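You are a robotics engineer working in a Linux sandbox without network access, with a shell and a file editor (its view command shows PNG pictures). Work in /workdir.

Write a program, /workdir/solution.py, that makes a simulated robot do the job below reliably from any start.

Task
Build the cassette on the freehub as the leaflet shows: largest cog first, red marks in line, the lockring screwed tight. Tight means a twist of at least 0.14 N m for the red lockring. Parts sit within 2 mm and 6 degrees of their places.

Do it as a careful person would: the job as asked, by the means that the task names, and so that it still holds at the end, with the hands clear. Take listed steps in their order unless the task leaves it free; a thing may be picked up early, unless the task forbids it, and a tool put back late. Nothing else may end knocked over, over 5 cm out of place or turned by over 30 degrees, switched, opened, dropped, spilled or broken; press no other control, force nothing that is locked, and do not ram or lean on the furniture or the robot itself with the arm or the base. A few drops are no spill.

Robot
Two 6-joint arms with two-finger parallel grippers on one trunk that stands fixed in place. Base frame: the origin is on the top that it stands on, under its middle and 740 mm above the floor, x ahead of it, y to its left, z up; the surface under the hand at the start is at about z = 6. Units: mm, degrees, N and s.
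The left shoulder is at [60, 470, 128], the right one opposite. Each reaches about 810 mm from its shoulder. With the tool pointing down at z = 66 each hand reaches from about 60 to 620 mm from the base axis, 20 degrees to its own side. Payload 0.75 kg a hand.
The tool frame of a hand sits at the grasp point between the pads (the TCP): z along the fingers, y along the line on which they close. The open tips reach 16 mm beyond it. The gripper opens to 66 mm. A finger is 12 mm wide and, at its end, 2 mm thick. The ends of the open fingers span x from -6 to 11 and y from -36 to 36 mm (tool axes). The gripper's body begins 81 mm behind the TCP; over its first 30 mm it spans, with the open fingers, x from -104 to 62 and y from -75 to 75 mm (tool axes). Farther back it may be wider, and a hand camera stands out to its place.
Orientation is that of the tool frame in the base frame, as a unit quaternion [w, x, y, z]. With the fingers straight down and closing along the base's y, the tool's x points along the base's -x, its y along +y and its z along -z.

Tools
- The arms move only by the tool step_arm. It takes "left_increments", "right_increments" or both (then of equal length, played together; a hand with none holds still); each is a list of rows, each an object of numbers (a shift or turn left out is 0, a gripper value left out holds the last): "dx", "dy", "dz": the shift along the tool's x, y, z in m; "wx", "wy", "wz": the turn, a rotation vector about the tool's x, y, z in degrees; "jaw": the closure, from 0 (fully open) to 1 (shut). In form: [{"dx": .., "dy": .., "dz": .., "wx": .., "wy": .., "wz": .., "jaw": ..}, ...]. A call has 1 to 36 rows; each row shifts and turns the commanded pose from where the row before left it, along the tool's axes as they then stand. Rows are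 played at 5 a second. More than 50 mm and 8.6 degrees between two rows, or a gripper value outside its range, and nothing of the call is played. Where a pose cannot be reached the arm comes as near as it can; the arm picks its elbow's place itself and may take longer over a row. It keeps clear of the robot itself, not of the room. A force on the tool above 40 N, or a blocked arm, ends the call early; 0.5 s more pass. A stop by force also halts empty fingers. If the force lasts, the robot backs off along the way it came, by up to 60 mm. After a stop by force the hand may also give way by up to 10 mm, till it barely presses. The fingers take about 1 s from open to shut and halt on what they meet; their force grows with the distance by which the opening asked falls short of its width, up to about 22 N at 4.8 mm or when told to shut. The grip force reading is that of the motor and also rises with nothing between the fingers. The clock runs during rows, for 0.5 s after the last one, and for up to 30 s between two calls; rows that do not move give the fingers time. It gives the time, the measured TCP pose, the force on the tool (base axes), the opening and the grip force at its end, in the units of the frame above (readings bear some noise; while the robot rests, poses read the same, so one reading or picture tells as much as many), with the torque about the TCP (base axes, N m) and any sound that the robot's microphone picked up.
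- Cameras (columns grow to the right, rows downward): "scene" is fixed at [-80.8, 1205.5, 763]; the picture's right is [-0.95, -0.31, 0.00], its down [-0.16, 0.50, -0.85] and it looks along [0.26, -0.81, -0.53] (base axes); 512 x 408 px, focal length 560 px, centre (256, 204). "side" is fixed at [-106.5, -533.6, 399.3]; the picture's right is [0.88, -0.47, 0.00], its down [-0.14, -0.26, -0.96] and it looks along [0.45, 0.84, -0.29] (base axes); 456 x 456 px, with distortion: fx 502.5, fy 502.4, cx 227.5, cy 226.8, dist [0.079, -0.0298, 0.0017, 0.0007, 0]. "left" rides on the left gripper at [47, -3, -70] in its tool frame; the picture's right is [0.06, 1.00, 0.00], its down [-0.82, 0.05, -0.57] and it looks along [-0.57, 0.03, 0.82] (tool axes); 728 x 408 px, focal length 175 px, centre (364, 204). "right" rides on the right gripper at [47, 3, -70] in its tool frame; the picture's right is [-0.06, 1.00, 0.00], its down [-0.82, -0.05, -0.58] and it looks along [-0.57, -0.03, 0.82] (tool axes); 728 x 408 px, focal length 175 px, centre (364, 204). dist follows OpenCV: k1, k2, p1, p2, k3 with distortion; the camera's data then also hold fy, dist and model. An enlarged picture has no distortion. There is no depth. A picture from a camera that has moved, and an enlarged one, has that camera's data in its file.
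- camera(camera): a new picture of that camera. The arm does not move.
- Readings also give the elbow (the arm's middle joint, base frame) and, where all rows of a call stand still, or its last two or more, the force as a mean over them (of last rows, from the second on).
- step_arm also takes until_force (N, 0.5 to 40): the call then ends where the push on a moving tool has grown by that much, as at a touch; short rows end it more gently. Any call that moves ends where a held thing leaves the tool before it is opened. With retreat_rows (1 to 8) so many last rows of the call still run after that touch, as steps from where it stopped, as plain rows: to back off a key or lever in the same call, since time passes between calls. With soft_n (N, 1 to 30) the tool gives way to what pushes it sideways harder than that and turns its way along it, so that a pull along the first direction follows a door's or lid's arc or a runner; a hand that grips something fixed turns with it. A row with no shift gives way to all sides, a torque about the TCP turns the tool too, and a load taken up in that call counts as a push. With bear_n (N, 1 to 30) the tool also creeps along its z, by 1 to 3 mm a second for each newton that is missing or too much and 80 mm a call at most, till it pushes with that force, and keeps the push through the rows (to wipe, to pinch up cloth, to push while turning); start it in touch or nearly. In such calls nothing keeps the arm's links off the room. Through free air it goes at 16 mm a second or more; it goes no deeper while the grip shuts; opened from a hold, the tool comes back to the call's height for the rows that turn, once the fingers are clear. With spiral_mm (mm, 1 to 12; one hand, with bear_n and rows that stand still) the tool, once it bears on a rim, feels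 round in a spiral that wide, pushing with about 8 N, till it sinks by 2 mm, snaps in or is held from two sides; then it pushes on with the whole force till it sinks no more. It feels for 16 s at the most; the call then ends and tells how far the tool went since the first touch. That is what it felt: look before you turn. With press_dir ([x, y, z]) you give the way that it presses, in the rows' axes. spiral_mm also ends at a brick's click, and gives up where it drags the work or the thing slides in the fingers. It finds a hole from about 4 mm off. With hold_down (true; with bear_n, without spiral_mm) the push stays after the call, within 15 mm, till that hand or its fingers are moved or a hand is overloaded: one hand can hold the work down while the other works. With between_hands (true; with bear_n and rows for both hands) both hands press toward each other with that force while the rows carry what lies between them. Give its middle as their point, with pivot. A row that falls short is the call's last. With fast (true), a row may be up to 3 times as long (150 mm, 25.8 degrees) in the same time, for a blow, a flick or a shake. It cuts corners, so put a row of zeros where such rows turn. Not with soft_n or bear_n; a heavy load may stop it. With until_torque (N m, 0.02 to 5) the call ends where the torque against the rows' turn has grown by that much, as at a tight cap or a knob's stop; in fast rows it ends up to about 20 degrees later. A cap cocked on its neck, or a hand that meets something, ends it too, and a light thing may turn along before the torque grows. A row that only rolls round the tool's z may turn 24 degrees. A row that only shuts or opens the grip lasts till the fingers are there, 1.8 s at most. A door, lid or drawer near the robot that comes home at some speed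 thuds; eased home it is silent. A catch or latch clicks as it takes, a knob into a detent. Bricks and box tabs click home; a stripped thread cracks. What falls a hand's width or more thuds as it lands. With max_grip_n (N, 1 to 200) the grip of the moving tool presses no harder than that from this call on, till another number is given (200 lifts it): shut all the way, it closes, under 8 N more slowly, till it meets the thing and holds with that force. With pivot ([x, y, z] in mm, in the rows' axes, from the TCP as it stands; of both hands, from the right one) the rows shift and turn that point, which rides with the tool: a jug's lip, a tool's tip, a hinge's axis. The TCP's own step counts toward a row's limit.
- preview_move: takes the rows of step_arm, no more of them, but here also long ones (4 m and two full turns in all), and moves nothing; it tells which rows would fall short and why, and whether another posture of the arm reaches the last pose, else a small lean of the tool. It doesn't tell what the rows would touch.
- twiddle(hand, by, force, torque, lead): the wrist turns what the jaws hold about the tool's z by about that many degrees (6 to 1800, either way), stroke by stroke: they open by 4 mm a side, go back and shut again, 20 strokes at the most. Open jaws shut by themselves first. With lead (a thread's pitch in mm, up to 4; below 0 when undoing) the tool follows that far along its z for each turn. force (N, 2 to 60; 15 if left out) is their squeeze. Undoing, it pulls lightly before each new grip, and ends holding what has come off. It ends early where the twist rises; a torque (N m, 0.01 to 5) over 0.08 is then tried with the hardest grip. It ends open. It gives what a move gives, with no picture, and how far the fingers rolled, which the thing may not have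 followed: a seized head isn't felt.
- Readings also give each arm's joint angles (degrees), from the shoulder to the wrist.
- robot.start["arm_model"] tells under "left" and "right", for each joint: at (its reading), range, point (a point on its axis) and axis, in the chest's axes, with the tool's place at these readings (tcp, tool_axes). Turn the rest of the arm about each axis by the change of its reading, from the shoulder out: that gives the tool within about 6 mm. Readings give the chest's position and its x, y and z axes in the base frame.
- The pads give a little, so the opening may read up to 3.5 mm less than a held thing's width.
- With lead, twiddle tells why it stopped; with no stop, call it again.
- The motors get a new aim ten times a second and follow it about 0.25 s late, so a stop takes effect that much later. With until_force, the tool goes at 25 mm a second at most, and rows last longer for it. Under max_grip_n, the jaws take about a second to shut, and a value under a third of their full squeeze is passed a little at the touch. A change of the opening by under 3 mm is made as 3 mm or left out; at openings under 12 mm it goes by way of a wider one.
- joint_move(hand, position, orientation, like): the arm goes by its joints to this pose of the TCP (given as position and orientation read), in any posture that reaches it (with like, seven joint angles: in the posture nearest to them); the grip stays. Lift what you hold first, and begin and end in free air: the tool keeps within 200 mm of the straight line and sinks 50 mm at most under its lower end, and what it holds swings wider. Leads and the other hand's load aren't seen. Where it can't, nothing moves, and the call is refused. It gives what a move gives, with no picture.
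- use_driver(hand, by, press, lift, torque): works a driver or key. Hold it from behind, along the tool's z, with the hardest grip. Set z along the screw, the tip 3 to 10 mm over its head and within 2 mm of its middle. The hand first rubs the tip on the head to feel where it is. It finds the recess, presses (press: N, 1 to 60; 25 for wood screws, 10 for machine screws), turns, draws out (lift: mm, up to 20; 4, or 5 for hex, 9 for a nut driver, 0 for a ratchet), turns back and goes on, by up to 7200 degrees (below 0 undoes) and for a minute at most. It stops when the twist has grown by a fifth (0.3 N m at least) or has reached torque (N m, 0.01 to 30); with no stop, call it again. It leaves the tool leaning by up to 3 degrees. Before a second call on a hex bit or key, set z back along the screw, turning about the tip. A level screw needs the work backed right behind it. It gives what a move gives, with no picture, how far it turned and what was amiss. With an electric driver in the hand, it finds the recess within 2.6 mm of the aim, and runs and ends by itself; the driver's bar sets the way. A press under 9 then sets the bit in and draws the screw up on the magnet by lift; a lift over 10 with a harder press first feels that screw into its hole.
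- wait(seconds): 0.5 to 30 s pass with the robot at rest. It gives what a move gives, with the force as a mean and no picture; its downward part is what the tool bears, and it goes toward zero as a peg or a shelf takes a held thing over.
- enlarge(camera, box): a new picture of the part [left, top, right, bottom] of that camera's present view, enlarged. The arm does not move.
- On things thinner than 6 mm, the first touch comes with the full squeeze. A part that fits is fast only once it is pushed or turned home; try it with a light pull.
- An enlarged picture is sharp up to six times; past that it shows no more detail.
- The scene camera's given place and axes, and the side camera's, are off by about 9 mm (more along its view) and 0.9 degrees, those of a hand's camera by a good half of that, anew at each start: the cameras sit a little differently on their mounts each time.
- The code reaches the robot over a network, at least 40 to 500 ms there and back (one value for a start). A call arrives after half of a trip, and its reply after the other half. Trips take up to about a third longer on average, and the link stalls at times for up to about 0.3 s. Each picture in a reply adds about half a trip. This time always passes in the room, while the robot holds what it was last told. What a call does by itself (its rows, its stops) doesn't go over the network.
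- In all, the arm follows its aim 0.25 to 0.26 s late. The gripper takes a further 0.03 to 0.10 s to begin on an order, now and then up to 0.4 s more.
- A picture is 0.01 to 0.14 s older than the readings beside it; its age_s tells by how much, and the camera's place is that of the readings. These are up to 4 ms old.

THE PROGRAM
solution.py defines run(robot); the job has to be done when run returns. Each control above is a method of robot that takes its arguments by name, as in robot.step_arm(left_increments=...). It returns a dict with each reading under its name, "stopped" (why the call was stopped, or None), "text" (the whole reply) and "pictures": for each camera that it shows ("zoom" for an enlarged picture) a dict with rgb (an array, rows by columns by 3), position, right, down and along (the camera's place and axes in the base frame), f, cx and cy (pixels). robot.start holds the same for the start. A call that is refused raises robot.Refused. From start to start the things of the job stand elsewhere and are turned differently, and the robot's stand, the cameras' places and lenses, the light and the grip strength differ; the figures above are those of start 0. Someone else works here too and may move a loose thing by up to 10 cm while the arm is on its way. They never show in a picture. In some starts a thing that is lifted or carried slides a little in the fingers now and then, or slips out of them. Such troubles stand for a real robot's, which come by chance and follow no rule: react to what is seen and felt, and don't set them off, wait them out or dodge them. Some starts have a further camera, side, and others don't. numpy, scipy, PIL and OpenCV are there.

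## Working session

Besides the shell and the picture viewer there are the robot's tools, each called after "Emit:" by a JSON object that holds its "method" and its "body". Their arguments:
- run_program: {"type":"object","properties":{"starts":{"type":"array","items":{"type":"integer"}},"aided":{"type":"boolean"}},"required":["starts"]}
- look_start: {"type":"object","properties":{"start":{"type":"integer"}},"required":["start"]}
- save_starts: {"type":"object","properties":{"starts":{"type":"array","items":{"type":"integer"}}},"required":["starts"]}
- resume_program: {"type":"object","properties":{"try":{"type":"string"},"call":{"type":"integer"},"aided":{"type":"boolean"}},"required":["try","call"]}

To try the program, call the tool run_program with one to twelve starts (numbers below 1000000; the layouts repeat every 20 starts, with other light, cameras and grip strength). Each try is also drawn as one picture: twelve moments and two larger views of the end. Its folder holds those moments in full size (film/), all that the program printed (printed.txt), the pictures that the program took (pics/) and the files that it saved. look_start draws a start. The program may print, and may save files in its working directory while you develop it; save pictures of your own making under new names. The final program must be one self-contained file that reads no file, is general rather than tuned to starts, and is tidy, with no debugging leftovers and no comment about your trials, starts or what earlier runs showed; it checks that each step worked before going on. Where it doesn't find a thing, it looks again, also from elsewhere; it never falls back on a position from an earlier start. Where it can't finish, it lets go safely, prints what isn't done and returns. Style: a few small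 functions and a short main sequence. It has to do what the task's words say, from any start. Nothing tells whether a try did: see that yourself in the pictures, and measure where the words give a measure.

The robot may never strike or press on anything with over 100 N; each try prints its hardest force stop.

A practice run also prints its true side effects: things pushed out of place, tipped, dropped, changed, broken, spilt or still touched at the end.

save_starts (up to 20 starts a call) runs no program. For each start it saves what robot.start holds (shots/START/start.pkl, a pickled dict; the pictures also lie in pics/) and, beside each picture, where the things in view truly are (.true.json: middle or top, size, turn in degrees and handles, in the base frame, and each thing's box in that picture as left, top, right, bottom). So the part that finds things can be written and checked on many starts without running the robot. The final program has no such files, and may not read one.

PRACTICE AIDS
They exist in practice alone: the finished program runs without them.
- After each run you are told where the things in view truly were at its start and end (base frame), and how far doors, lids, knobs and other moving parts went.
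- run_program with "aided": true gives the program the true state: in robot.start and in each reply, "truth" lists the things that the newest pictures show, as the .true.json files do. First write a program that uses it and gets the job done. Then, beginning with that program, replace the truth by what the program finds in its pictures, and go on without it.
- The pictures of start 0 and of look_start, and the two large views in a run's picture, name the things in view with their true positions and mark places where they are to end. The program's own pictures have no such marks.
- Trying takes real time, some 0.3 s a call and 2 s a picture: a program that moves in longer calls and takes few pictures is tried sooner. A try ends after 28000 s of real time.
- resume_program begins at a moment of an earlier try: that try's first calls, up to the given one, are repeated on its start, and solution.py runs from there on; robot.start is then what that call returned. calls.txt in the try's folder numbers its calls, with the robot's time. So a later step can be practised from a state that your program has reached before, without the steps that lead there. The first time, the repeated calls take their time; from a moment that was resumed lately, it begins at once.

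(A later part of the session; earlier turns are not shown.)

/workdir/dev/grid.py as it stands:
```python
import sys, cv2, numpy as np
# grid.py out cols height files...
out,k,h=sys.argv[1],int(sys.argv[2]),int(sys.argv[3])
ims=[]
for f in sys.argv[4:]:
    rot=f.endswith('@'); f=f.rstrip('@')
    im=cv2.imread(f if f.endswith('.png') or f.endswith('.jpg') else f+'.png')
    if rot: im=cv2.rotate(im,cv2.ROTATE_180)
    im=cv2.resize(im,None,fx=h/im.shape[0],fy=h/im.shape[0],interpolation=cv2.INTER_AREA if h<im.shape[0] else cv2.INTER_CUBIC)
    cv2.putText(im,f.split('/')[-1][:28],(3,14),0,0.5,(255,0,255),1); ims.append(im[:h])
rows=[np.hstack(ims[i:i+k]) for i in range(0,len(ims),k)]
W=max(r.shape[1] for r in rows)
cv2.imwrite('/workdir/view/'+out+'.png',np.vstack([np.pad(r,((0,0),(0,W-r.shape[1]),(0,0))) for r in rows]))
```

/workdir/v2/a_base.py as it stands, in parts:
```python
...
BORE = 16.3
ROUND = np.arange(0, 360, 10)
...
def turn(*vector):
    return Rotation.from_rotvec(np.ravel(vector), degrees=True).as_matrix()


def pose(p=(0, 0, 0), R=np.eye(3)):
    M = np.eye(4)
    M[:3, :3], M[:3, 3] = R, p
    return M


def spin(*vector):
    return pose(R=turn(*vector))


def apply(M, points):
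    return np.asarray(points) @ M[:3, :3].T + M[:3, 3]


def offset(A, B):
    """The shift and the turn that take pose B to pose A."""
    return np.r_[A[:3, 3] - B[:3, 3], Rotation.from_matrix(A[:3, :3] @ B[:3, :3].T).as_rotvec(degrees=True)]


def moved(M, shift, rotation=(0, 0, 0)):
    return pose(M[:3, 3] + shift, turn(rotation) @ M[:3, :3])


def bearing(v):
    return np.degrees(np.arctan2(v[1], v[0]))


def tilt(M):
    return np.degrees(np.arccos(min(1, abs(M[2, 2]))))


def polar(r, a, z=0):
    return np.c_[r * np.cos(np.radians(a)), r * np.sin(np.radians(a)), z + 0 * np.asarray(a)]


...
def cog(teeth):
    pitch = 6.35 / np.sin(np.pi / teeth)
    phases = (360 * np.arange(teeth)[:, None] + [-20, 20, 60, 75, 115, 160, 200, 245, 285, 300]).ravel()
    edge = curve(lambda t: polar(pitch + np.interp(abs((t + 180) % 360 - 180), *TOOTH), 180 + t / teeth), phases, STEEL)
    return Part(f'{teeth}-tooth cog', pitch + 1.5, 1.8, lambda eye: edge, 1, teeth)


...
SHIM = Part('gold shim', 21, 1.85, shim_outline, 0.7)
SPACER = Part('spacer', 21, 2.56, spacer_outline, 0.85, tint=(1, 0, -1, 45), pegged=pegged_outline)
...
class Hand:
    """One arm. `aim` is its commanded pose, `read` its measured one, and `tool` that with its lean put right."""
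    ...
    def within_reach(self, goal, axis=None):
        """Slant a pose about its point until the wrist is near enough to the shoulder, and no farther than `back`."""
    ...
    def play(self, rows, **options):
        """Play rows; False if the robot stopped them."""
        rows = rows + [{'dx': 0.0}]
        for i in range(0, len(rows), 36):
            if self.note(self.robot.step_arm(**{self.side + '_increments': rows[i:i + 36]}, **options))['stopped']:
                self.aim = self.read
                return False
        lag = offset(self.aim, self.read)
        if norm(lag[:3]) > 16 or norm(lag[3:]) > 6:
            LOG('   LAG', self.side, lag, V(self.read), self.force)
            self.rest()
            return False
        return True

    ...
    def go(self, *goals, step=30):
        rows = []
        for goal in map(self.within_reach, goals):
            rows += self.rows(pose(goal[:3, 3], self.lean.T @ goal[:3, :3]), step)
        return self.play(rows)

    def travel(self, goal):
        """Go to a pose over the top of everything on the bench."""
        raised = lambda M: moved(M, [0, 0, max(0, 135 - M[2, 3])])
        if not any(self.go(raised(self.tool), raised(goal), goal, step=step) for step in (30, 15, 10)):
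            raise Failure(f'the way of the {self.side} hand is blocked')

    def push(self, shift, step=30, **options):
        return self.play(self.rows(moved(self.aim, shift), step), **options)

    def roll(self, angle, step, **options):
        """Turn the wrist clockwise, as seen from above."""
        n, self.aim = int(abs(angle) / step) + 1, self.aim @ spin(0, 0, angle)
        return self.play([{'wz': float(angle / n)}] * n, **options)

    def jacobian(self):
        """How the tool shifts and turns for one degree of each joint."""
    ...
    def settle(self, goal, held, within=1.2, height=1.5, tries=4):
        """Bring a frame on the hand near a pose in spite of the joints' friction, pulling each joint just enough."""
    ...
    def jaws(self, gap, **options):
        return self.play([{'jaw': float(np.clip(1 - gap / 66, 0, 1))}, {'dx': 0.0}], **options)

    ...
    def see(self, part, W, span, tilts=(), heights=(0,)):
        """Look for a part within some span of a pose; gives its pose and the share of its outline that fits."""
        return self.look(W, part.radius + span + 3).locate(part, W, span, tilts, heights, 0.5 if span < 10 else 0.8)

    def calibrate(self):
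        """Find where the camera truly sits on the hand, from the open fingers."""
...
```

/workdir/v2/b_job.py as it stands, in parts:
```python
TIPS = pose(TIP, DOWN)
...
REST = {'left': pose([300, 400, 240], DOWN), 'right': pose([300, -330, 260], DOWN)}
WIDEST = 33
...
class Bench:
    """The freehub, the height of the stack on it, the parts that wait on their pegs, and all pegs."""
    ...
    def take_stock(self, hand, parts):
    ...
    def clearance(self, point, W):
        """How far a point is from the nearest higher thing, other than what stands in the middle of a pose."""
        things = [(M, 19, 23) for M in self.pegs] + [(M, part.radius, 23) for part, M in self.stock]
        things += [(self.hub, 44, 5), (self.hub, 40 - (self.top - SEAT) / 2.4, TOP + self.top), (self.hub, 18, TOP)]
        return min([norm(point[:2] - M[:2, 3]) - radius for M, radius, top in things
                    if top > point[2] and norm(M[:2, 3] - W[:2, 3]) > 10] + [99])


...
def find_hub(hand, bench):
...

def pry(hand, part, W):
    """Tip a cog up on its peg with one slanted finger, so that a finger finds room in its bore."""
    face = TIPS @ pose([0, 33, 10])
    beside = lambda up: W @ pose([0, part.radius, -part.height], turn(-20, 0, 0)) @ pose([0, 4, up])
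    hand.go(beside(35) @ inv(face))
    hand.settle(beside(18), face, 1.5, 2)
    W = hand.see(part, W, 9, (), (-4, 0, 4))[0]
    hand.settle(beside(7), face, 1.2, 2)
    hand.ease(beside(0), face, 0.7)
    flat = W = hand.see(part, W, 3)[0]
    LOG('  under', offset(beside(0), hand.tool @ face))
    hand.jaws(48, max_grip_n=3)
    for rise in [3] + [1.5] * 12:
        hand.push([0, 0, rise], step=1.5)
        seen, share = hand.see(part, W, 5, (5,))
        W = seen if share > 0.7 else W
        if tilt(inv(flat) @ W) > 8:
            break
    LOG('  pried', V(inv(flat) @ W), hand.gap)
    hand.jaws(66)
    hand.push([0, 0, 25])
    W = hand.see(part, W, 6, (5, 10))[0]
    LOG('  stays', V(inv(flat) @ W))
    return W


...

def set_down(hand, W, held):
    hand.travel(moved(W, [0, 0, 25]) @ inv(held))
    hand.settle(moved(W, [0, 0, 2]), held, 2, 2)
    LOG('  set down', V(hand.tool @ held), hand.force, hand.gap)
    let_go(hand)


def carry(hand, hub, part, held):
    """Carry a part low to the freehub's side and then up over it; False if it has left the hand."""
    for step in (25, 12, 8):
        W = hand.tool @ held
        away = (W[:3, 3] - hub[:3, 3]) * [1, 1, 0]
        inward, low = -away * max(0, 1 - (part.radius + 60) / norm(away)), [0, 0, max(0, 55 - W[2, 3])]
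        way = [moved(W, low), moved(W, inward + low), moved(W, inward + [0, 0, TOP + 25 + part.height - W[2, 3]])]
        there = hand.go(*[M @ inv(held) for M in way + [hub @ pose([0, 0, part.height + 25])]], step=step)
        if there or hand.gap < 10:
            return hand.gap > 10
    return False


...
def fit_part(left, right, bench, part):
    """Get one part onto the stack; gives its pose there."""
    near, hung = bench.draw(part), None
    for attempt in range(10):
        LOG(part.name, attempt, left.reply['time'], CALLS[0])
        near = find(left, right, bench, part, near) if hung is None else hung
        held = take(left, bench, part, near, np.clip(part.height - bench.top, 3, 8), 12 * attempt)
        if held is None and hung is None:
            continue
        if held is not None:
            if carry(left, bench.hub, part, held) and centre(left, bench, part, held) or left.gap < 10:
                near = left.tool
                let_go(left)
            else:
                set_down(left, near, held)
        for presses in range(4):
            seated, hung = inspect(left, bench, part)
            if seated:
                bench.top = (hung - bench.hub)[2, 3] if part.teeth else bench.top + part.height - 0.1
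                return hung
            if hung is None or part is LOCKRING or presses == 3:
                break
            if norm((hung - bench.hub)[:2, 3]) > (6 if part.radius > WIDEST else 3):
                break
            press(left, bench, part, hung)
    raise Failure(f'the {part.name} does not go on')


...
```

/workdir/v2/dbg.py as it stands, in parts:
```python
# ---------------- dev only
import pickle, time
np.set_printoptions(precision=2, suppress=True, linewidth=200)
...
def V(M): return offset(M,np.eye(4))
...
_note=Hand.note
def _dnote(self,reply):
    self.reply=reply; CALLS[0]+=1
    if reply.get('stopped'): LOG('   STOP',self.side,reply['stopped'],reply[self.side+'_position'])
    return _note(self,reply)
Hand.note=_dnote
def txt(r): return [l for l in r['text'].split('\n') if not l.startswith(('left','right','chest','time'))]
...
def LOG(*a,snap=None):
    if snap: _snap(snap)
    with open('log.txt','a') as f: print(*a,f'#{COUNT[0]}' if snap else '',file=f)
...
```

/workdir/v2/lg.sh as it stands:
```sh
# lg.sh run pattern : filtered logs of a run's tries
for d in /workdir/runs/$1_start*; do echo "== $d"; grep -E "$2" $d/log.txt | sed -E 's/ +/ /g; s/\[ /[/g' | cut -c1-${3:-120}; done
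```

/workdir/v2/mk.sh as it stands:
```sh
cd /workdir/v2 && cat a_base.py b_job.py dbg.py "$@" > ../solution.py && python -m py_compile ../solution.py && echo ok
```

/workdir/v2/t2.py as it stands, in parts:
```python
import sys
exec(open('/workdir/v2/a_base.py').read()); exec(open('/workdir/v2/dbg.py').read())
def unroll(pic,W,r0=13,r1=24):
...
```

View /workdir/view/out.png

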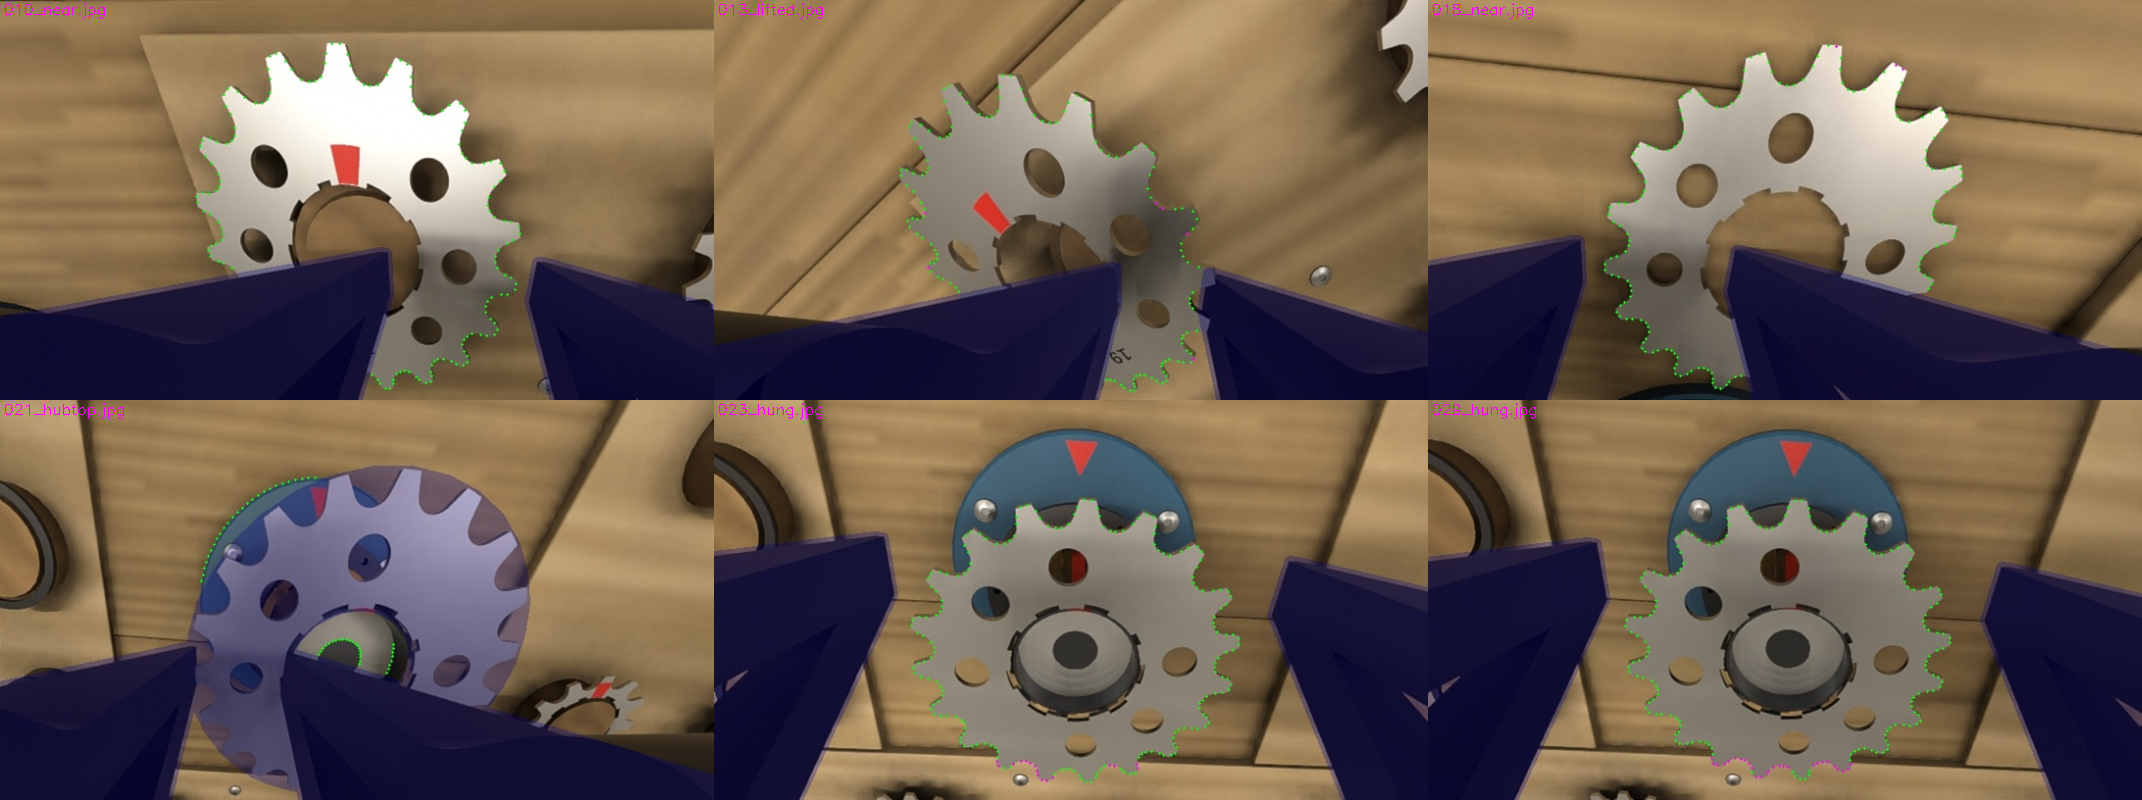

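```bash
cd /workdir && for r in 023 024 025 026 027 028 029 030 037; do for d in runs/${r}_start*; do [ -f $d/log.txt ] && grep -A8 -E "^  stays" $d/log.txt | grep -E "stays|down|lifted|STOP|no grip|deep " | sed -E 's/ +/ /g; s/\[ /[/g; s/stopped in row.*left the tool.*/DROP/' | cut -c1-70 | tr '\n' '|' | sed "s/ stays/\n${d:5} stays/g"; done; done 2>/dev/null | cut -c1-260; ls runs | tail -50 | tr '\n' ' '
```

```text
030_start0 stays [-0.76 -3.24 1.03 8.33 -1.35 0.94] | down False 3.6 [-1.68 0.64 -1.11] [3.6 -0.1 7.3] | lifted [1.13 -27.86 0.5 6.7 1.75 40.4 ] 0.92 22.3 #12|
030_start3 stays [-0.33 -3.22 1.69 7.88 -1.32 0.31] | down True 3.6 [-0.08 0.45 -0.17] [1.3 0.3 0.9] | lifted [-0.14 -27.64 -1.53 10.17 -3.82 -0.14] 0.94 21.8 #12|
030_start3 stays [0.95 -2.68 1.21 7.7 3.68 -0.16] | down False 3.6 [0.42 0.42 -1.18] [-14.2 12. 2.8] | lifted [0.52 -26.78 -1.12 8.16 2.59 0.49] 0.86 19.9 #54|
030_start3 stays [1.2 -2.91 1.97 8.22 0.56 1.71] | down False 3.6 [-0.19 2.05 0.38] [-4. -0.8 1.4] | lifted [-0.38 -25.29 -2.19 15.39 0.56 0.37] 0.9 17.8 #78|
037_start0 stays [-0.91 -3.37 0.71 8.31 -1.3 1.19] | down False 3.6 [-0.05 0. -1.21] [3.2 -3. -4.5] | lifted [-0. -27.85 -0.53 7.22 0.32 39.95] 0.88 22.1 #11| deep [-0.13 -27.95 3.73 -1.03 -0.97 39.65] 0.89 |
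037_start1 stays [0.85 -3.75 1.98 5.44 2.28 -0.18] | down False 3.6 [-0.69 1.47 -1.24] [-2.8 -1. 13.4] | STOP left DROP| no grip 0.0 |
037_start11 stays [-0.09 -3.18 1.51 7.91 -1.24 4.13] | down False 3.6 [-0.47 0.81 -0.76] [4.1 -1.1 1.8] | STOP left DROP| no grip 0.0 |
037_start19 stays [-0.69 -2.67 0.43 8.43 -1.41 2.26] | down False 3.6 [-0.95 0.87 -0.52] [-0.6 -0.3 11.4] | lifted [-0.48 -27.66 -0.93 8.94 -0.35 0.04] 0.97 21.9 #11| deep [-0.21 -27.88 4.95 -0.63 0.62 -0.03] 0.95 |
017_start0 017_start1 018_start0 018_start1 018_start2 019_start0 019_start1 019_start2 020_start0 020_start1 020_start2 021_start0 022_start0 022_start1 022_start2 023_start0 023_start1 023_start2 023_start3 024_start0 024_start1 025_start0 025_start1 026_start0 026_start1 027_start0 027_start1 028_start0 028_start1 029_start2 029_start8 030_start0 030_start3 031_start19 032_start19 033_start19 034_start19 035_start19 036_start1 036_start11 036_start13 036_start14 036_start2 036_start3 037_start0 037_start1 037_start11 037_start13 037_start19 037_start3 
```

```bash
cd /workdir && cp v2/b_job.py v2/b_job_v5.py && cp v2/a_base.py v2/a_base_v5.py && python - <<'E'
import re
a=open('v2/a_base.py').read()
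a=a.replace("if norm(lag[:3]) > 16 or norm(lag[3:]) > 6:","if norm(lag[:3]) > 45 or norm(lag[3:]) > 9:")
a=a.replace('''    def roll(self, angle''','''    def lift(self, height, step=30):
        """Raise the hand by that much, however far it trails its aim."""
        goal = self.read[2, 3] + height
        return all(self.push([0, 0, goal - self.read[2, 3]], step) for _ in range(4) if goal - self.read[2, 3] > 4)

    def roll(self, angle''')
open('v2/a_base.py','w').write(a)
b=open('v2/b_job.py').read()
i,j=b.index('def pry('),b.index('def set_down(')
b=b[:i]+'''def unpeg(hand, part, W):
    """Tip a cog up with one slanted finger and shove it half off its peg, so that a finger finds room in its bore."""
    face, across = TIPS @ pose([0, 33, 8]), turn(0, 0, bearing(W[:3, 3] - hand.shoulder))
    beside = lambda inward, up: pose(W[:3, 3], across) @ pose([0, part.radius + 4 - inward, up - 2], turn(-20, 0, 0))
    hand.go(beside(-12, 35) @ inv(face))
    hand.settle(beside(-6, 17), face, 1.5, 2)
    seen, share = hand.see(part, W, 9, (), (-4, 0, 4))
    W = seen if share > 0.7 and tilt(seen) < 4 else W
    hand.settle(beside(-2.5, 7), face, 1.2, 2)
    hand.settle(beside(0, 0), face, 1, 1, 6)
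    LOG('  under', offset(beside(0, 0), hand.tool @ face))
    hand.jaws(48, max_grip_n=3)
    S = W
    for inward, up in ((0, 4), (1, 8), (8, 10), (18, 11), (10, 18)):
        hand.settle(beside(inward, up), face, 1.5, 1.2)
        S, share = hand.see(part, S, 12, (6, 12), (-3, 0))
        LOG('  shove', offset(beside(inward, up), hand.tool @ face)[:3], hand.gap, V(inv(pose(W[:3, 3], across)) @ S), round(share, 2), snap='shove')
    hand.lift(20)
    hand.jaws(66)
    return W


def finger_ends(width):
    """The corners of both fingers' ends, from the middle between them."""
    return np.array([[x, y, 0] for x in (-5, 5) for y in (-width / 2 - 1, width / 2 + 1)])


def choose_grip(hand, bench, part, W, depth, caprice):
    """The frame of the fingertips in a part's own, across its rim or astride its wall; the jaws' gap; how deep to go."""
    wide = part.radius > WIDEST
    middle, gap = ((BORE + part.radius - 1) / 2, part.radius - BORE + 8) if wide else (0, 2 * part.radius + 12)
    floor = apply(W, polar(part.radius, ROUND, -part.height))[:, 2].min()
    options = []
    for way in range(-110, 111, 10):
        for side in (1, -1):
            G = W @ spin(0, 0, way) @ pose([0, side * middle, 0])
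            heading, slope = bearing(G[:3, 0]), np.degrees(np.arcsin(G[2, 1]))
            upright = pose(G[:3, 3], turn(0, 0, heading) @ turn(slope - np.clip(slope, -12, 12), 0, 0))
            tips = moved(G if wide and tilt(W) < 32 else upright, [0, 0, 30]) @ inv(TIPS)
            tips = hand.within_reach(tips, -tips[:3, 1]) @ TIPS
            tips[:3, 3] = G[:3, 3]
            ends = apply(tips, finger_ends(gap))
            deep = min(depth, ends[:, 2].min() - floor + 1.5) if floor < 12 else depth
            cost = (abs(heading) + abs(way) * bool(part.teeth)) / 4 + 2 * tilt(inv(W) @ tips) + 10 * (depth - deep)
            cost += 3 * abs(slope) * (not wide) + sum(3 * max(0, 8 - bench.clearance(p - [0, 0, deep], W)) for p in ends)
            options.append((cost + 999 * (abs(heading) > 110) + caprice * np.random.rand(), inv(W) @ tips, gap, deep))
    return min(options, key=lambda option: option[0])[1:]


def take(hand, bench, part, W, depth, caprice):
    """Pick a part up; gives its pose in the hand, or None."""
    grip, gap, depth = choose_grip(hand, bench, part, W, depth, caprice)
    over = lambda up, aside=0: moved(W @ grip, up * W[:3, 2] - aside * (W @ grip)[:3, 0] * [1, 1, 0])
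    hand.go(over(30) @ inv(TIPS))
    hand.jaws(gap)
    for up, span, tilts, heights in ((14, 9, (5, 10), (-4, 0, 4)), (5, 3, (), (0,))):
        hand.settle(over(up), TIPS)
        seen, share = hand.see(part, W, span, tilts, heights)
        LOG('  near', V(seen), round(share, 2), 'grip', V(grip), snap='near' if up == 5 or share < 0.6 else None)
        if share < 0.5:
            return None
        W = seen if part.teeth else seen @ spin(0, 0, bearing(W[:3, 0]) - bearing(seen[:3, 0]))
    if 29 < part.radius < WIDEST:
        hand.settle(over(5, 16), TIPS, 1.5, 2, 3)
        hand.settle(over(-depth, 16), TIPS, 1, 1)
    ok = hand.settle(over(-depth), TIPS, 1, 0.6, 6)
    LOG('  down', ok, round(depth, 1), offset(over(-depth), hand.tool @ TIPS)[:3], hand.force)
    hand.jaws(0, max_grip_n=200)
    held, origin = inv(hand.tool) @ W, hand.tool
    if hand.gap > 10 and hand.lift(22, 5):
        W, share = hand.see(part, hand.tool @ held, 5, (5, 10), (-3, 0))
        LOG('  lifted', V(inv(hand.tool @ TIPS) @ W), round(share, 2), hand.gap, snap='lifted')
        if hand.gap > 10 and share > 0.55:
            unturn = 0 if part.teeth else bearing((hand.tool @ TIPS)[:3, 0]) - bearing(W[:3, 0])
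            return inv(hand.tool) @ W @ spin(0, 0, unturn)
        hand.go(moved(origin, [0, 0, 6]))
    LOG('  no grip', hand.gap)
    let_go(hand)


def let_go(hand):
    hand.jaws(hand.gap + 10)
    hand.lift(20)
    hand.jaws(66)


'''+b[j:]
b=b.replace('''        held = take(left, bench, part, near, np.clip(part.height - bench.top, 3, 8), 12 * attempt)
''','''        peg = min(range(len(bench.pegs)), key=lambda i: norm(bench.pegs[i] - pose(near[:3, 3])))
        if part.radius > WIDEST and norm((bench.pegs[peg] - near)[:2, 3]) < (25 if tilt(near) < 4 else 14):
            bench.pegs[peg] = pose(unpeg(left, part, near if tilt(near) < 4 else bench.pegs[peg])[:3, 3])
            continue
        depth = 4.5 if part.radius > WIDEST else np.clip(part.height - bench.top, 3, 8)
        held = take(left, bench, part, near, depth, 6 * attempt)
''')
b=b.replace("low = -away * max(0, 1 - (part.radius + 60) / norm(away)), [0, 0, max(0, 55 - W[2, 3])]","low = -away * max(0, 1 - (part.radius + 60) / norm(away)), [0, 0, max(0, 68 - W[2, 3])]")
b=b.replace("TOP + 25 + part.height - W[2, 3]","TOP + 32 + part.height - W[2, 3]").replace("hub @ pose([0, 0, part.height + 25])","hub @ pose([0, 0, part.height + 32])")
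open('v2/b_job.py','w').write(b)
d=open('v2/dbg.py').read()
d=d.replace('''    return _note(self,reply)
''','''    r=_note(self,reply)
    if hasattr(self,'aim'):
        with open('trace.pkl','ab') as f: pickle.dump((self.side,reply['time'],self.aim,self.read,self.joints,self.force,self.gap,self.jacobian(),sys._getframe(2).f_code.co_name),f)
    return r
''').replace('import pickle, time','import pickle, time, sys')
open('v2/dbg.py','w').write(d)
E
cat > v2/x6.py <<'E'
def run(robot):
    left, right, bench = Hand(robot, 'left'), Hand(robot, 'right', 580), Bench()
    left.calibrate()
    try:
        right.travel(REST['right'])
        bench.hub = find_hub(left, bench)
        parts = [SHIM] + [part for teeth in range(19, 10, -1) for part in (cog(teeth), SPACER)][:-1]
        bench.take_stock(left, parts)
        bench.depot = bench.pegs[0]
        for part in parts[1:8:2]:
            fit_part(left, right, bench, part)
        LOG('DONE', left.reply['time'], CALLS[0])
    except Failure as failure:
        LOG('FAILED', failure)
E
sh v2/mk.sh x6.py
```

```text
ok
```

Emit:
{"method": "run_program", "body": {"starts": [0,1,11,13]}}

```text
start 0: the program ran to its end; ended at 839 s after 463 calls; force stops 0; side effects: none; picture: runs/038_start0/film.png
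truly, at the start (base frame, mm): gold base shim middle [295.0, 30.0, 21.0], turned -90.0 degrees; nineteen-tooth cog middle [245.0, 355.0, 21.0], turned -98.0 degrees; black cog spacer middle [225.0, 100.0, 21.0], turned -90.0 degrees; eighteen-tooth cog middle [455.0, 145.0, 21.0], turned -91.0 degrees; black cog spacer middle [225.0, 30.0, 21.0], turned -90.0 degrees; seventeen-tooth cog middle [350.0, 465.0, 21.0], turned -84.0 degrees; black cog spacer middle [225.0, -40.0, 21.0], turned -90.0 degrees; sixteen-tooth cog middle [455.0, 355.0, 21.0], turned -94.0 degrees; black cog spacer middle [295.0, 100.0, 21.0], turned -90.0 degrees; fifteen-tooth cog middle [455.0, 45.0, 21.0], turned -87.0 degrees; black cog spacer middle [295.0, -40.0, 21.0], turned -90.0 degrees; fourteen-tooth cog middle [455.0, 465.0, 21.0], turned -97.0 degrees; black cog spacer middle [365.0, 100.0, 21.0], turned -90.0 degrees; thirteen-tooth cog middle [245.0, 465.0, 21.0], turned -90.0 degrees; black cog spacer middle [365.0, 30.0, 21.0], turned -90.0 degrees; twelve-tooth cog middle [350.0, 355.0, 21.0], turned -83.0 degrees
truly, at the end (base frame, mm): gold base shim middle [295.0, 30.0, 21.0], turned -90.0 degrees; nineteen-tooth cog middle [310.0, 215.0, 35.0], turned -91.0 degrees; black cog spacer middle [225.0, 100.0, 21.0], turned -90.0 degrees; eighteen-tooth cog middle [310.0, 215.0, 37.0], turned -90.0 degrees; black cog spacer middle [225.0, 30.0, 21.0], turned -90.0 degrees; seventeen-tooth cog middle [310.0, 215.0, 38.0], turned -90.0 degrees; black cog spacer middle [225.0, -40.0, 21.0], turned -90.0 degrees; sixteen-tooth cog middle [310.0, 215.0, 40.0], turned -90.0 degrees; black cog spacer middle [295.0, 99.0, 21.0], turned -89.0 degrees; fifteen-tooth cog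 middle [455.0, 45.0, 21.0], turned -87.0 degrees; black cog spacer middle [295.0, -40.0, 21.0], turned -90.0 degrees; fourteen-tooth cog middle [455.0, 465.0, 21.0], turned -97.0 degrees; black cog spacer middle [365.0, 100.0, 21.0], turned -90.0 degrees; thirteen-tooth cog middle [245.0, 465.0, 21.0], turned -90.0 degrees; black cog spacer middle [365.0, 30.0, 21.0], turned -90.0 degrees; twelve-tooth cog middle [350.0, 355.0, 21.0], turned -83.0 degrees

start 1: the program ran to its end; ended at 704 s after 244 calls; force stops 0; side effects: none; picture: runs/038_start1/film.png
truly, at the start (base frame, mm): gold base shim middle [295.0, -20.0, 21.0], turned -90.0 degrees; nineteen-tooth cog middle [245.0, 305.0, 21.0], turned -98.0 degrees; black cog spacer middle [225.0, 50.0, 21.0], turned -90.0 degrees; eighteen-tooth cog middle [455.0, 95.0, 21.0], turned -91.0 degrees; black cog spacer middle [225.0, -20.0, 21.0], turned -90.0 degrees; seventeen-tooth cog middle [350.0, 415.0, 21.0], turned -84.0 degrees; black cog spacer middle [225.0, -90.0, 21.0], turned -90.0 degrees; sixteen-tooth cog middle [455.0, 305.0, 21.0], turned -94.0 degrees; black cog spacer middle [295.0, 50.0, 21.0], turned -90.0 degrees; fifteen-tooth cog middle [455.0, -5.0, 21.0], turned -87.0 degrees; black cog spacer middle [295.0, -90.0, 21.0], turned -90.0 degrees; fourteen-tooth cog middle [455.0, 415.0, 21.0], turned -97.0 degrees; black cog spacer middle [365.0, 50.0, 21.0], turned -90.0 degrees; thirteen-tooth cog middle [245.0, 415.0, 21.0], turned -90.0 degrees; black cog spacer middle [365.0, -20.0, 21.0], turned -90.0 degrees; twelve-tooth cog middle [350.0, 305.0, 21.0], turned -83.0 degrees
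truly, at the end (base frame, mm): gold base shim middle [295.0, -20.0, 21.0], turned -90.0 degrees; nineteen-tooth cog middle [310.0, 165.0, 35.0], turned -89.0 degrees; black cog spacer middle [225.0, 50.0, 21.0], turned -90.0 degrees; eighteen-tooth cog middle [311.0, 154.0, 66.0], turned -98.0 degrees; black cog spacer middle [225.0, -20.0, 21.0], turned -90.0 degrees; seventeen-tooth cog middle [350.0, 415.0, 21.0], turned -84.0 degrees; black cog spacer middle [225.0, -90.0, 21.0], turned -90.0 degrees; sixteen-tooth cog middle [455.0, 305.0, 21.0], turned -94.0 degrees; black cog spacer middle [295.0, 50.0, 21.0], turned -90.0 degrees; fifteen-tooth cog middle [455.0, -5.0, 21.0], turned -87.0 degrees; black cog spacer middle [295.0, -90.0, 21.0], turned -90.0 degrees; fourteen-tooth cog middle [455.0, 415.0, 21.0], turned -97.0 degrees; black cog spacer middle [365.0, 50.0, 21.0], turned -90.0 degrees; thirteen-tooth cog middle [245.0, 415.0, 21.0], turned -90.0 degrees; black cog spacer middle [365.0, -20.0, 21.0], turned -90.0 degrees; twelve-tooth cog middle [350.0, 305.0, 21.0], turned -83.0 degrees

start 11: the program ran to its end; ended at 802 s after 459 calls; force stops 0; side effects: none; picture: runs/038_start11/film.png
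truly, at the start (base frame, mm): gold base shim middle [295.0, 30.0, 21.0], turned -90.0 degrees; nineteen-tooth cog middle [245.0, 355.0, 21.0], turned -98.0 degrees; black cog spacer middle [225.0, 100.0, 21.0], turned -90.0 degrees; eighteen-tooth cog middle [455.0, 145.0, 21.0], turned -91.0 degrees; black cog spacer middle [225.0, 30.0, 21.0], turned -90.0 degrees; seventeen-tooth cog middle [350.0, 465.0, 21.0], turned -84.0 degrees; black cog spacer middle [225.0, -40.0, 21.0], turned -90.0 degrees; sixteen-tooth cog middle [455.0, 355.0, 21.0], turned -94.0 degrees; black cog spacer middle [295.0, 100.0, 21.0], turned -90.0 degrees; fifteen-tooth cog middle [455.0, 45.0, 21.0], turned -87.0 degrees; black cog spacer middle [295.0, -40.0, 21.0], turned -90.0 degrees; fourteen-tooth cog middle [455.0, 465.0, 21.0], turned -97.0 degrees; black cog spacer middle [365.0, 100.0, 21.0], turned -90.0 degrees; thirteen-tooth cog middle [245.0, 465.0, 21.0], turned -90.0 degrees; black cog spacer middle [365.0, 30.0, 21.0], turned -90.0 degrees; twelve-tooth cog middle [350.0, 355.0, 21.0], turned -83.0 degrees
truly, at the end (base frame, mm): gold base shim middle [295.0, 30.0, 21.0], turned -90.0 degrees; nineteen-tooth cog middle [310.0, 215.0, 35.0], turned -91.0 degrees; black cog spacer middle [225.0, 100.0, 21.0], turned -90.0 degrees; eighteen-tooth cog middle [310.0, 215.0, 37.0], turned -89.0 degrees; black cog spacer middle [225.0, 30.0, 21.0], turned -90.0 degrees; seventeen-tooth cog middle [310.0, 215.0, 38.0], turned -90.0 degrees; black cog spacer middle [225.0, -40.0, 21.0], turned -90.0 degrees; sixteen-tooth cog middle [310.0, 215.0, 40.0], turned -90.0 degrees; black cog spacer middle [295.0, 100.0, 21.0], turned -90.0 degrees; fifteen-tooth cog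 middle [454.0, 44.0, 21.0], turned -90.0 degrees; black cog spacer middle [295.0, -40.0, 21.0], turned -90.0 degrees; fourteen-tooth cog middle [455.0, 465.0, 21.0], turned -97.0 degrees; black cog spacer middle [365.0, 100.0, 21.0], turned -90.0 degrees; thirteen-tooth cog middle [245.0, 465.0, 21.0], turned -90.0 degrees; black cog spacer middle [365.0, 30.0, 21.0], turned -90.0 degrees; twelve-tooth cog middle [350.0, 355.0, 21.0], turned -83.0 degrees

start 13: the program ran to its end; ended at 924 s after 482 calls; force stops 0; side effects: none; picture: runs/038_start13/film.png
truly, at the start (base frame, mm): gold base shim middle [245.0, 30.0, 21.0], turned -90.0 degrees; nineteen-tooth cog middle [195.0, 355.0, 21.0], turned -98.0 degrees; black cog spacer middle [175.0, 100.0, 21.0], turned -90.0 degrees; eighteen-tooth cog middle [405.0, 146.0, 21.0], turned -83.0 degrees; black cog spacer middle [175.0, 30.0, 21.0], turned -90.0 degrees; seventeen-tooth cog middle [300.0, 465.0, 21.0], turned -84.0 degrees; black cog spacer middle [175.0, -40.0, 21.0], turned -90.0 degrees; sixteen-tooth cog middle [405.0, 355.0, 21.0], turned -94.0 degrees; black cog spacer middle [245.0, 100.0, 21.0], turned -90.0 degrees; fifteen-tooth cog middle [405.0, 45.0, 21.0], turned -87.0 degrees; black cog spacer middle [245.0, -40.0, 21.0], turned -90.0 degrees; fourteen-tooth cog middle [405.0, 465.0, 21.0], turned -97.0 degrees; black cog spacer middle [315.0, 100.0, 21.0], turned -90.0 degrees; thirteen-tooth cog middle [195.0, 465.0, 21.0], turned -90.0 degrees; black cog spacer middle [315.0, 30.0, 21.0], turned -90.0 degrees; twelve-tooth cog middle [300.0, 355.0, 21.0], turned -83.0 degrees
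truly, at the end (base frame, mm): gold base shim middle [245.0, 30.0, 21.0], turned -90.0 degrees; nineteen-tooth cog middle [260.0, 215.0, 35.0], turned -90.0 degrees; black cog spacer middle [175.0, 100.0, 21.0], turned -90.0 degrees; eighteen-tooth cog middle [260.0, 215.0, 37.0], turned -90.0 degrees; black cog spacer middle [175.0, 30.0, 21.0], turned -90.0 degrees; seventeen-tooth cog middle [260.0, 215.0, 38.0], turned -90.0 degrees; black cog spacer middle [175.0, -40.0, 21.0], turned -90.0 degrees; sixteen-tooth cog middle [260.0, 215.0, 40.0], turned -90.0 degrees; black cog spacer middle [245.0, 100.0, 21.0], turned -90.0 degrees; fifteen-tooth cog middle [405.0, 45.0, 21.0], turned -89.0 degrees; black cog spacer middle [245.0, -40.0, 21.0], turned -90.0 degrees; fourteen-tooth cog middle [405.0, 465.0, 21.0], turned -97.0 degrees; black cog spacer middle [315.0, 100.0, 21.0], turned -90.0 degrees; thirteen-tooth cog middle [195.0, 465.0, 21.0], turned -90.0 degrees; black cog spacer middle [315.0, 30.0, 21.0], turned -90.0 degrees; twelve-tooth cog middle [300.0, 355.0, 21.0], turned -83.0 degrees
```

```bash
cd /workdir; python v2/sm.py 038; sh v2/lg.sh 038 "shove|down|lifted|LAG" 120 | awk '/shove/{n++; if(n%5!=0) next} {print}' | head -80
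```

```text
== 038_start0

19 c14 | z4.0 m0.14k1 s0.29#13 H(-0,0,-32,t9)0.82 PRESS s0.99#15
18 c96 | z3.5 m0.12k2 s0.1#27 H(-0,-0,-6,t9)0.94 PRESS s0.72#29
17 c226 | z3.8/t6 DROP s0.12#39 H(-5,2,-32,t7)0.29 | scan0.19#41 scan0.8#42 z3.5 m0.06k2 s0.69#48
16 c321 | z3.3/t3 m0.17k1 s0.62#60
DONE 838.7 384
== 038_start1

19 c20 | z3.7 DROP s0.08#12 H(24,8,-1,t50)0.23 | scan0.35#14 scan0.24#15 scan1.0#16 z3.4 m0.18k2 s0.99#22
18 c108 | near0.47#30 | z4.7 DROP s0.21#35 H(-1,2,-36,t4)0.36 | scan0.25#37 scan0.41#38 scan0.46#39 foun0.22#40 scan0.48#41 foun0.29#42 scan0.22#43 scan0.19#44 scan0.02#45 scan0.13#46 scan0.16#47 scan0.15#48 scan0.15#49 scan0.11#50 scan0.1#51 scan0.13#52 scan0.06#53 scan0.17#54 scan0.11#55 scan0.43#56 scan0.59#57 foun0.27#58
FAILED the 18-tooth cog is not in sight
== 038_start11

19 c14 | z4.1 m0.09k2 s0.1#13 H(-0,-1,-1,t13)0.91 PRESS s0.1#15 H(-0,-0,-9,t9)0.93 PRESS s1.0#17
18 c106 | z3.2/t4 m0.08k2 s0.69#29
17 c195 | z1.6/t4 m0.08k1 s0.59#41
16 c294 | z3.5/t3 m0.06k3 s0.52#53
DONE 801.7 384
== 038_start13

19 c12 | z5.1 m0.11k1 s1.0#13
18 c68 | z3.4 m0.15k2 s0.06#25 H(-0,-0,-4,t9)0.94 PRESS s0.64#27
17 c154 | foun0.16#34 scan0.73#35 z2.4 m0.06k4 s0.58#41
16 c266 | z3.4 m0.05k4 s0.06#53 H(-0,-0,-2,t10)0.95 PRESS s0.52#55
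DONE 923.2 404
== /workdir/runs/038_start0
 shove [-0.52 0.85 -0.13] 49.0 [-0.15 -22.38 -1.4 17.56 -3.3 20.33] 0.93 #7
 down False 4.1 [0.07 0.17 -0.51] [-3.5 5.4 2.2] 
 lifted [0.24 27.93 3.96 0.3 0.02 -20.11] 0.78 22.3 #10
 shove [0.37 0.58 0.2 ] 48.3 [-2.03 -22.78 -1.5 16.68 -9.37 40.77] 0.85 #21
 down False 4.5 [-0.26 -0.13 -1.46] [-3.2 3.5 2.3] 
 lifted [0.2 26.46 3.49 0.11 -0.19 -0.11] 0.9 21.2 #24
 shove [-0.07 0.68 -0.16] 48.5 [3.1 -25.95 -2.03 17.48 -1.29 13.49] 0.89 #35
 down False 3.9 [-2.46 1.68 -2.28] [9.8 -4.2 15.9] 
 lifted [-2.1 25.93 3.84 4.71 3.58 -23.19] 0.8 18.2 #38
 down True 4.5 [0.12 0.37 -0.18] [0.6 -2.7 4.2] 
 lifted [1.47 -26.16 3.55 -0.8 0.46 32.81] 0.86 18.6 #45
 shove [-0.53 0.14 -0.03] 46.9 [-3.55 -24.87 -2.3 18.9 -4.46 7.57] 0.76 #54
 down False 4.5 [-0.42 0.16 -1.32] [-9.3 6.2 6.4] 
 lifted [-1. 25.14 3.31 1.72 2.2 -28.38] 0.89 16.6 #57
== /workdir/runs/038_start1
 shove [-0.59 0.21 -0.96] 48.5 [-2.48 -23.16 -1.65 17.02 -9.82 35.2 ] 0.94 #8
 down True 4.5 [-0.17 0.18 -0.41] [-1.1 2.6 1.8] 
 lifted [0.33 27.6 3.67 0.42 0.59 -1.02] 0.78 23.3 #11
 down False 4.5 [-0.02 1.17 -0.54] [-3.6 0.2 5.4] 
 lifted [0.4 -28.07 3.43 0.05 -0.22 -9.52] 0.93 22.6 #19
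 shove [1.04 0.48 0.69] 46.6 [-0.84 -23.85 -1.5 16.3 -9.98 39.9 ] 0.9 #28
 down False 4.5 [0.95 0.73 0.32] [-3.3 1.8 -0.6] 
 lifted [0.32 -26.86 4.66 -0.05 -0.35 -40.09] 0.78 20.4 #33
== /workdir/runs/038_start11
 shove [0.31 0.68 -0.52] 48.6 [-1.85 -21.58 -1.43 19.76 -6.32 23.93] 0.95 #7
 down True 4.1 [-0.06 -0.32 -0.19] [5. -6.6 -3.3] 
 lifted [-0.1 27.78 4.12 0.14 -0.27 -9.84] 0.8 23.8 #10
 shove [-0.3 1.24 0.99] 46.9 [1.42 -21.08 -1.01 19.87 -6.24 39.1 ] 0.82 #23
 down False 4.5 [0.22 1.81 -1.81] [-7.8 9.2 6.9] 
 lifted [0.23 26.78 3.17 0.95 4.13 -10.65] 0.87 21.6 #26
 shove [0.69 1.29 0.18] 47.1 [3.75 -24.8 -1.85 20.49 -3.36 18.17] 0.93 #35
 down False 4.5 [-0.16 4.44 -2.53] [-1.4 3.2 0.1] 
 lifted [-0.18 26.06 1.65 1.45 3.48 -21.45] 0.85 18.3 #38
 shove [0.35 0.63 0.89] 48.4 [4.59 -23.24 -2.14 21.38 -2.08 25.06] 0.81 #47
 down False 4.5 [0.04 1.76 -2.07] [-5.8 1.1 14.6] 
 lifted [0.65 25.11 3.46 3.29 0.06 -28.81] 0.9 16.5 #50
== /workdir/runs/038_start13
 shove [-0.52 0.33 -1.09] 48.7 [-1. -21.28 -1.61 17.65 -5.29 25.3 ] 0.92 #7
 down True 4.5 [-0.24 -0.9 0.05] [-1.2 2. 2. ] 
 lifted [-0.29 28.01 5.08 -0.31 -0.1 -20.02] 0.8 22.3 #10
 shove [-0.28 -0.34 0.91] 48.1 [3.2 -21.45 -2.19 19.37 -5.81 52.6 ] 0.8 #19
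 down False 4.4 [-0.11 1.61 -2.39] [-3.3 2.5 6.8] 
 lifted [0.33 26.56 3.4 0.61 -0.11 -0.49] 0.87 21.0 #22
 shove [-1.04 0.48 -0.29] 48.3 [0.14 -25.41 -2.07 19.01 -0.09 -0.55] 0.92 #33
 down False 4.5 [-0.81 2.8 -1.91] [-0.2 -1.8 -2.4] 
 lifted [0.7 25.99 2.38 0.74 -0.91 46.11] 0.72 18.7 #38
 shove [-0.32 0.39 0.12] 46.4 [-6.16 -23.99 -2.39 19.63 -4.54 0.35] 0.9 #47
 down False 4.1 [-0.11 3.28 -1.98] [-5.6 0.1 10.7] 
 lifted [-0.33 25.17 3.42 2.84 0.04 -29.2 ] 0.84 16.6 #50
```

```bash
cd /workdir && python dev/grid.py out 3 380 runs/038_start0/{035_shove,037_near,038_lifted}.jpg runs/038_start11/{037_near,038_lifted}.jpg runs/038_start13/049_near.jpg runs/038_start1/{012_seat,035_seat,039_scan}.jpg; grep -E "near|STOP" runs/038_start{0,1,11}/log.txt | sed -E 's/ +/ /g; s/\[ /[/g' | cut -c10-220 | grep -E "#|STOP"
```

```text
start0/log.txt: near [231.91 343.18 20.3 17.57 -8.82 -9.79] 0.88 grip [9.47 -26.02 0. -0. 0. 20. ] #9
start0/log.txt: near [438.19 136.37 19.68 12.63 -14.84 3.46] 0.92 grip [0. -26.68 0. -0. 0. -0. ] #23
start0/log.txt: near [349.15 441.12 18.1 19.16 -1.9 13.43] 0.87 grip [12.84 -22.24 -0. 0. -0. 30. ] #37
start0/log.txt: STOP left stopped in row 14 (left hand): the held thing left the tool; the commanded pose is now the measured one [330.2, 202.0, 119.2] 
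start0/log.txt: near [292.94 159.99 26.84 24.39 -16.92 30.06] 0.77 grip [12.84 22.24 -0. 0. -0. -30. ] #44
start0/log.txt: near [442.61 336.64 19.03 19.18 -7.54 -6.97] 0.86 grip [12.34 -21.37 0. 0. -0. 30. ] #56
start1/log.txt: near [222.69 300.87 20.05 15.51 -13.55 -5.82] 0.8 grip [-0. -27.69 -0. -0. 0. -0. ] #10
start1/log.txt: STOP left stopped in row 6 (left hand): the held thing left the tool; the commanded pose is now the measured one [250.2, 227.6, 87.7] 
start1/log.txt: near [251.65 261.7 14.99 16.81 5.78 0.96] 0.97 grip [-4.81 27.27 0. -0. 0. 10. ] #18
start1/log.txt: near [437.03 89.89 17.96 12.73 -14.74 -2.07] 0.47 grip [-0. -26.68 0. -0. -12. 0. ] #30
start1/log.txt: near [436.97 87.32 17.91 13.65 -13.72 -1.5 ] 0.92 grip [-17.15 20.44 -0. -0. 0. 40. ] #32
start1/log.txt: STOP left stopped in row 1 (left hand): the held thing left the tool; the commanded pose is now the measured one [293.3, 192.5, 101.7] 
start11/log.txt: near [223.69 337.52 17.59 16.31 -10.29 -9.16] 0.84 grip [4.81 -27.27 0. -0. -0. 10. ] #9
start11/log.txt: near [437.3 127.63 17.23 15.85 -11.88 -0.99] 0.9 grip [4.63 -26.28 -0. 0.26 -2.99 10. ] #25
start11/log.txt: near [348. 437.86 15.57 19.66 -2.92 16.46] 0.92 grip [12.84 -22.24 -0. 0. 0. 30. ] #37
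start11/log.txt: near [447.76 329.88 15.52 20.07 -4.5 8.08] 0.88 grip [12.34 -21.37 0. 0. -0. 30. ] #49
```

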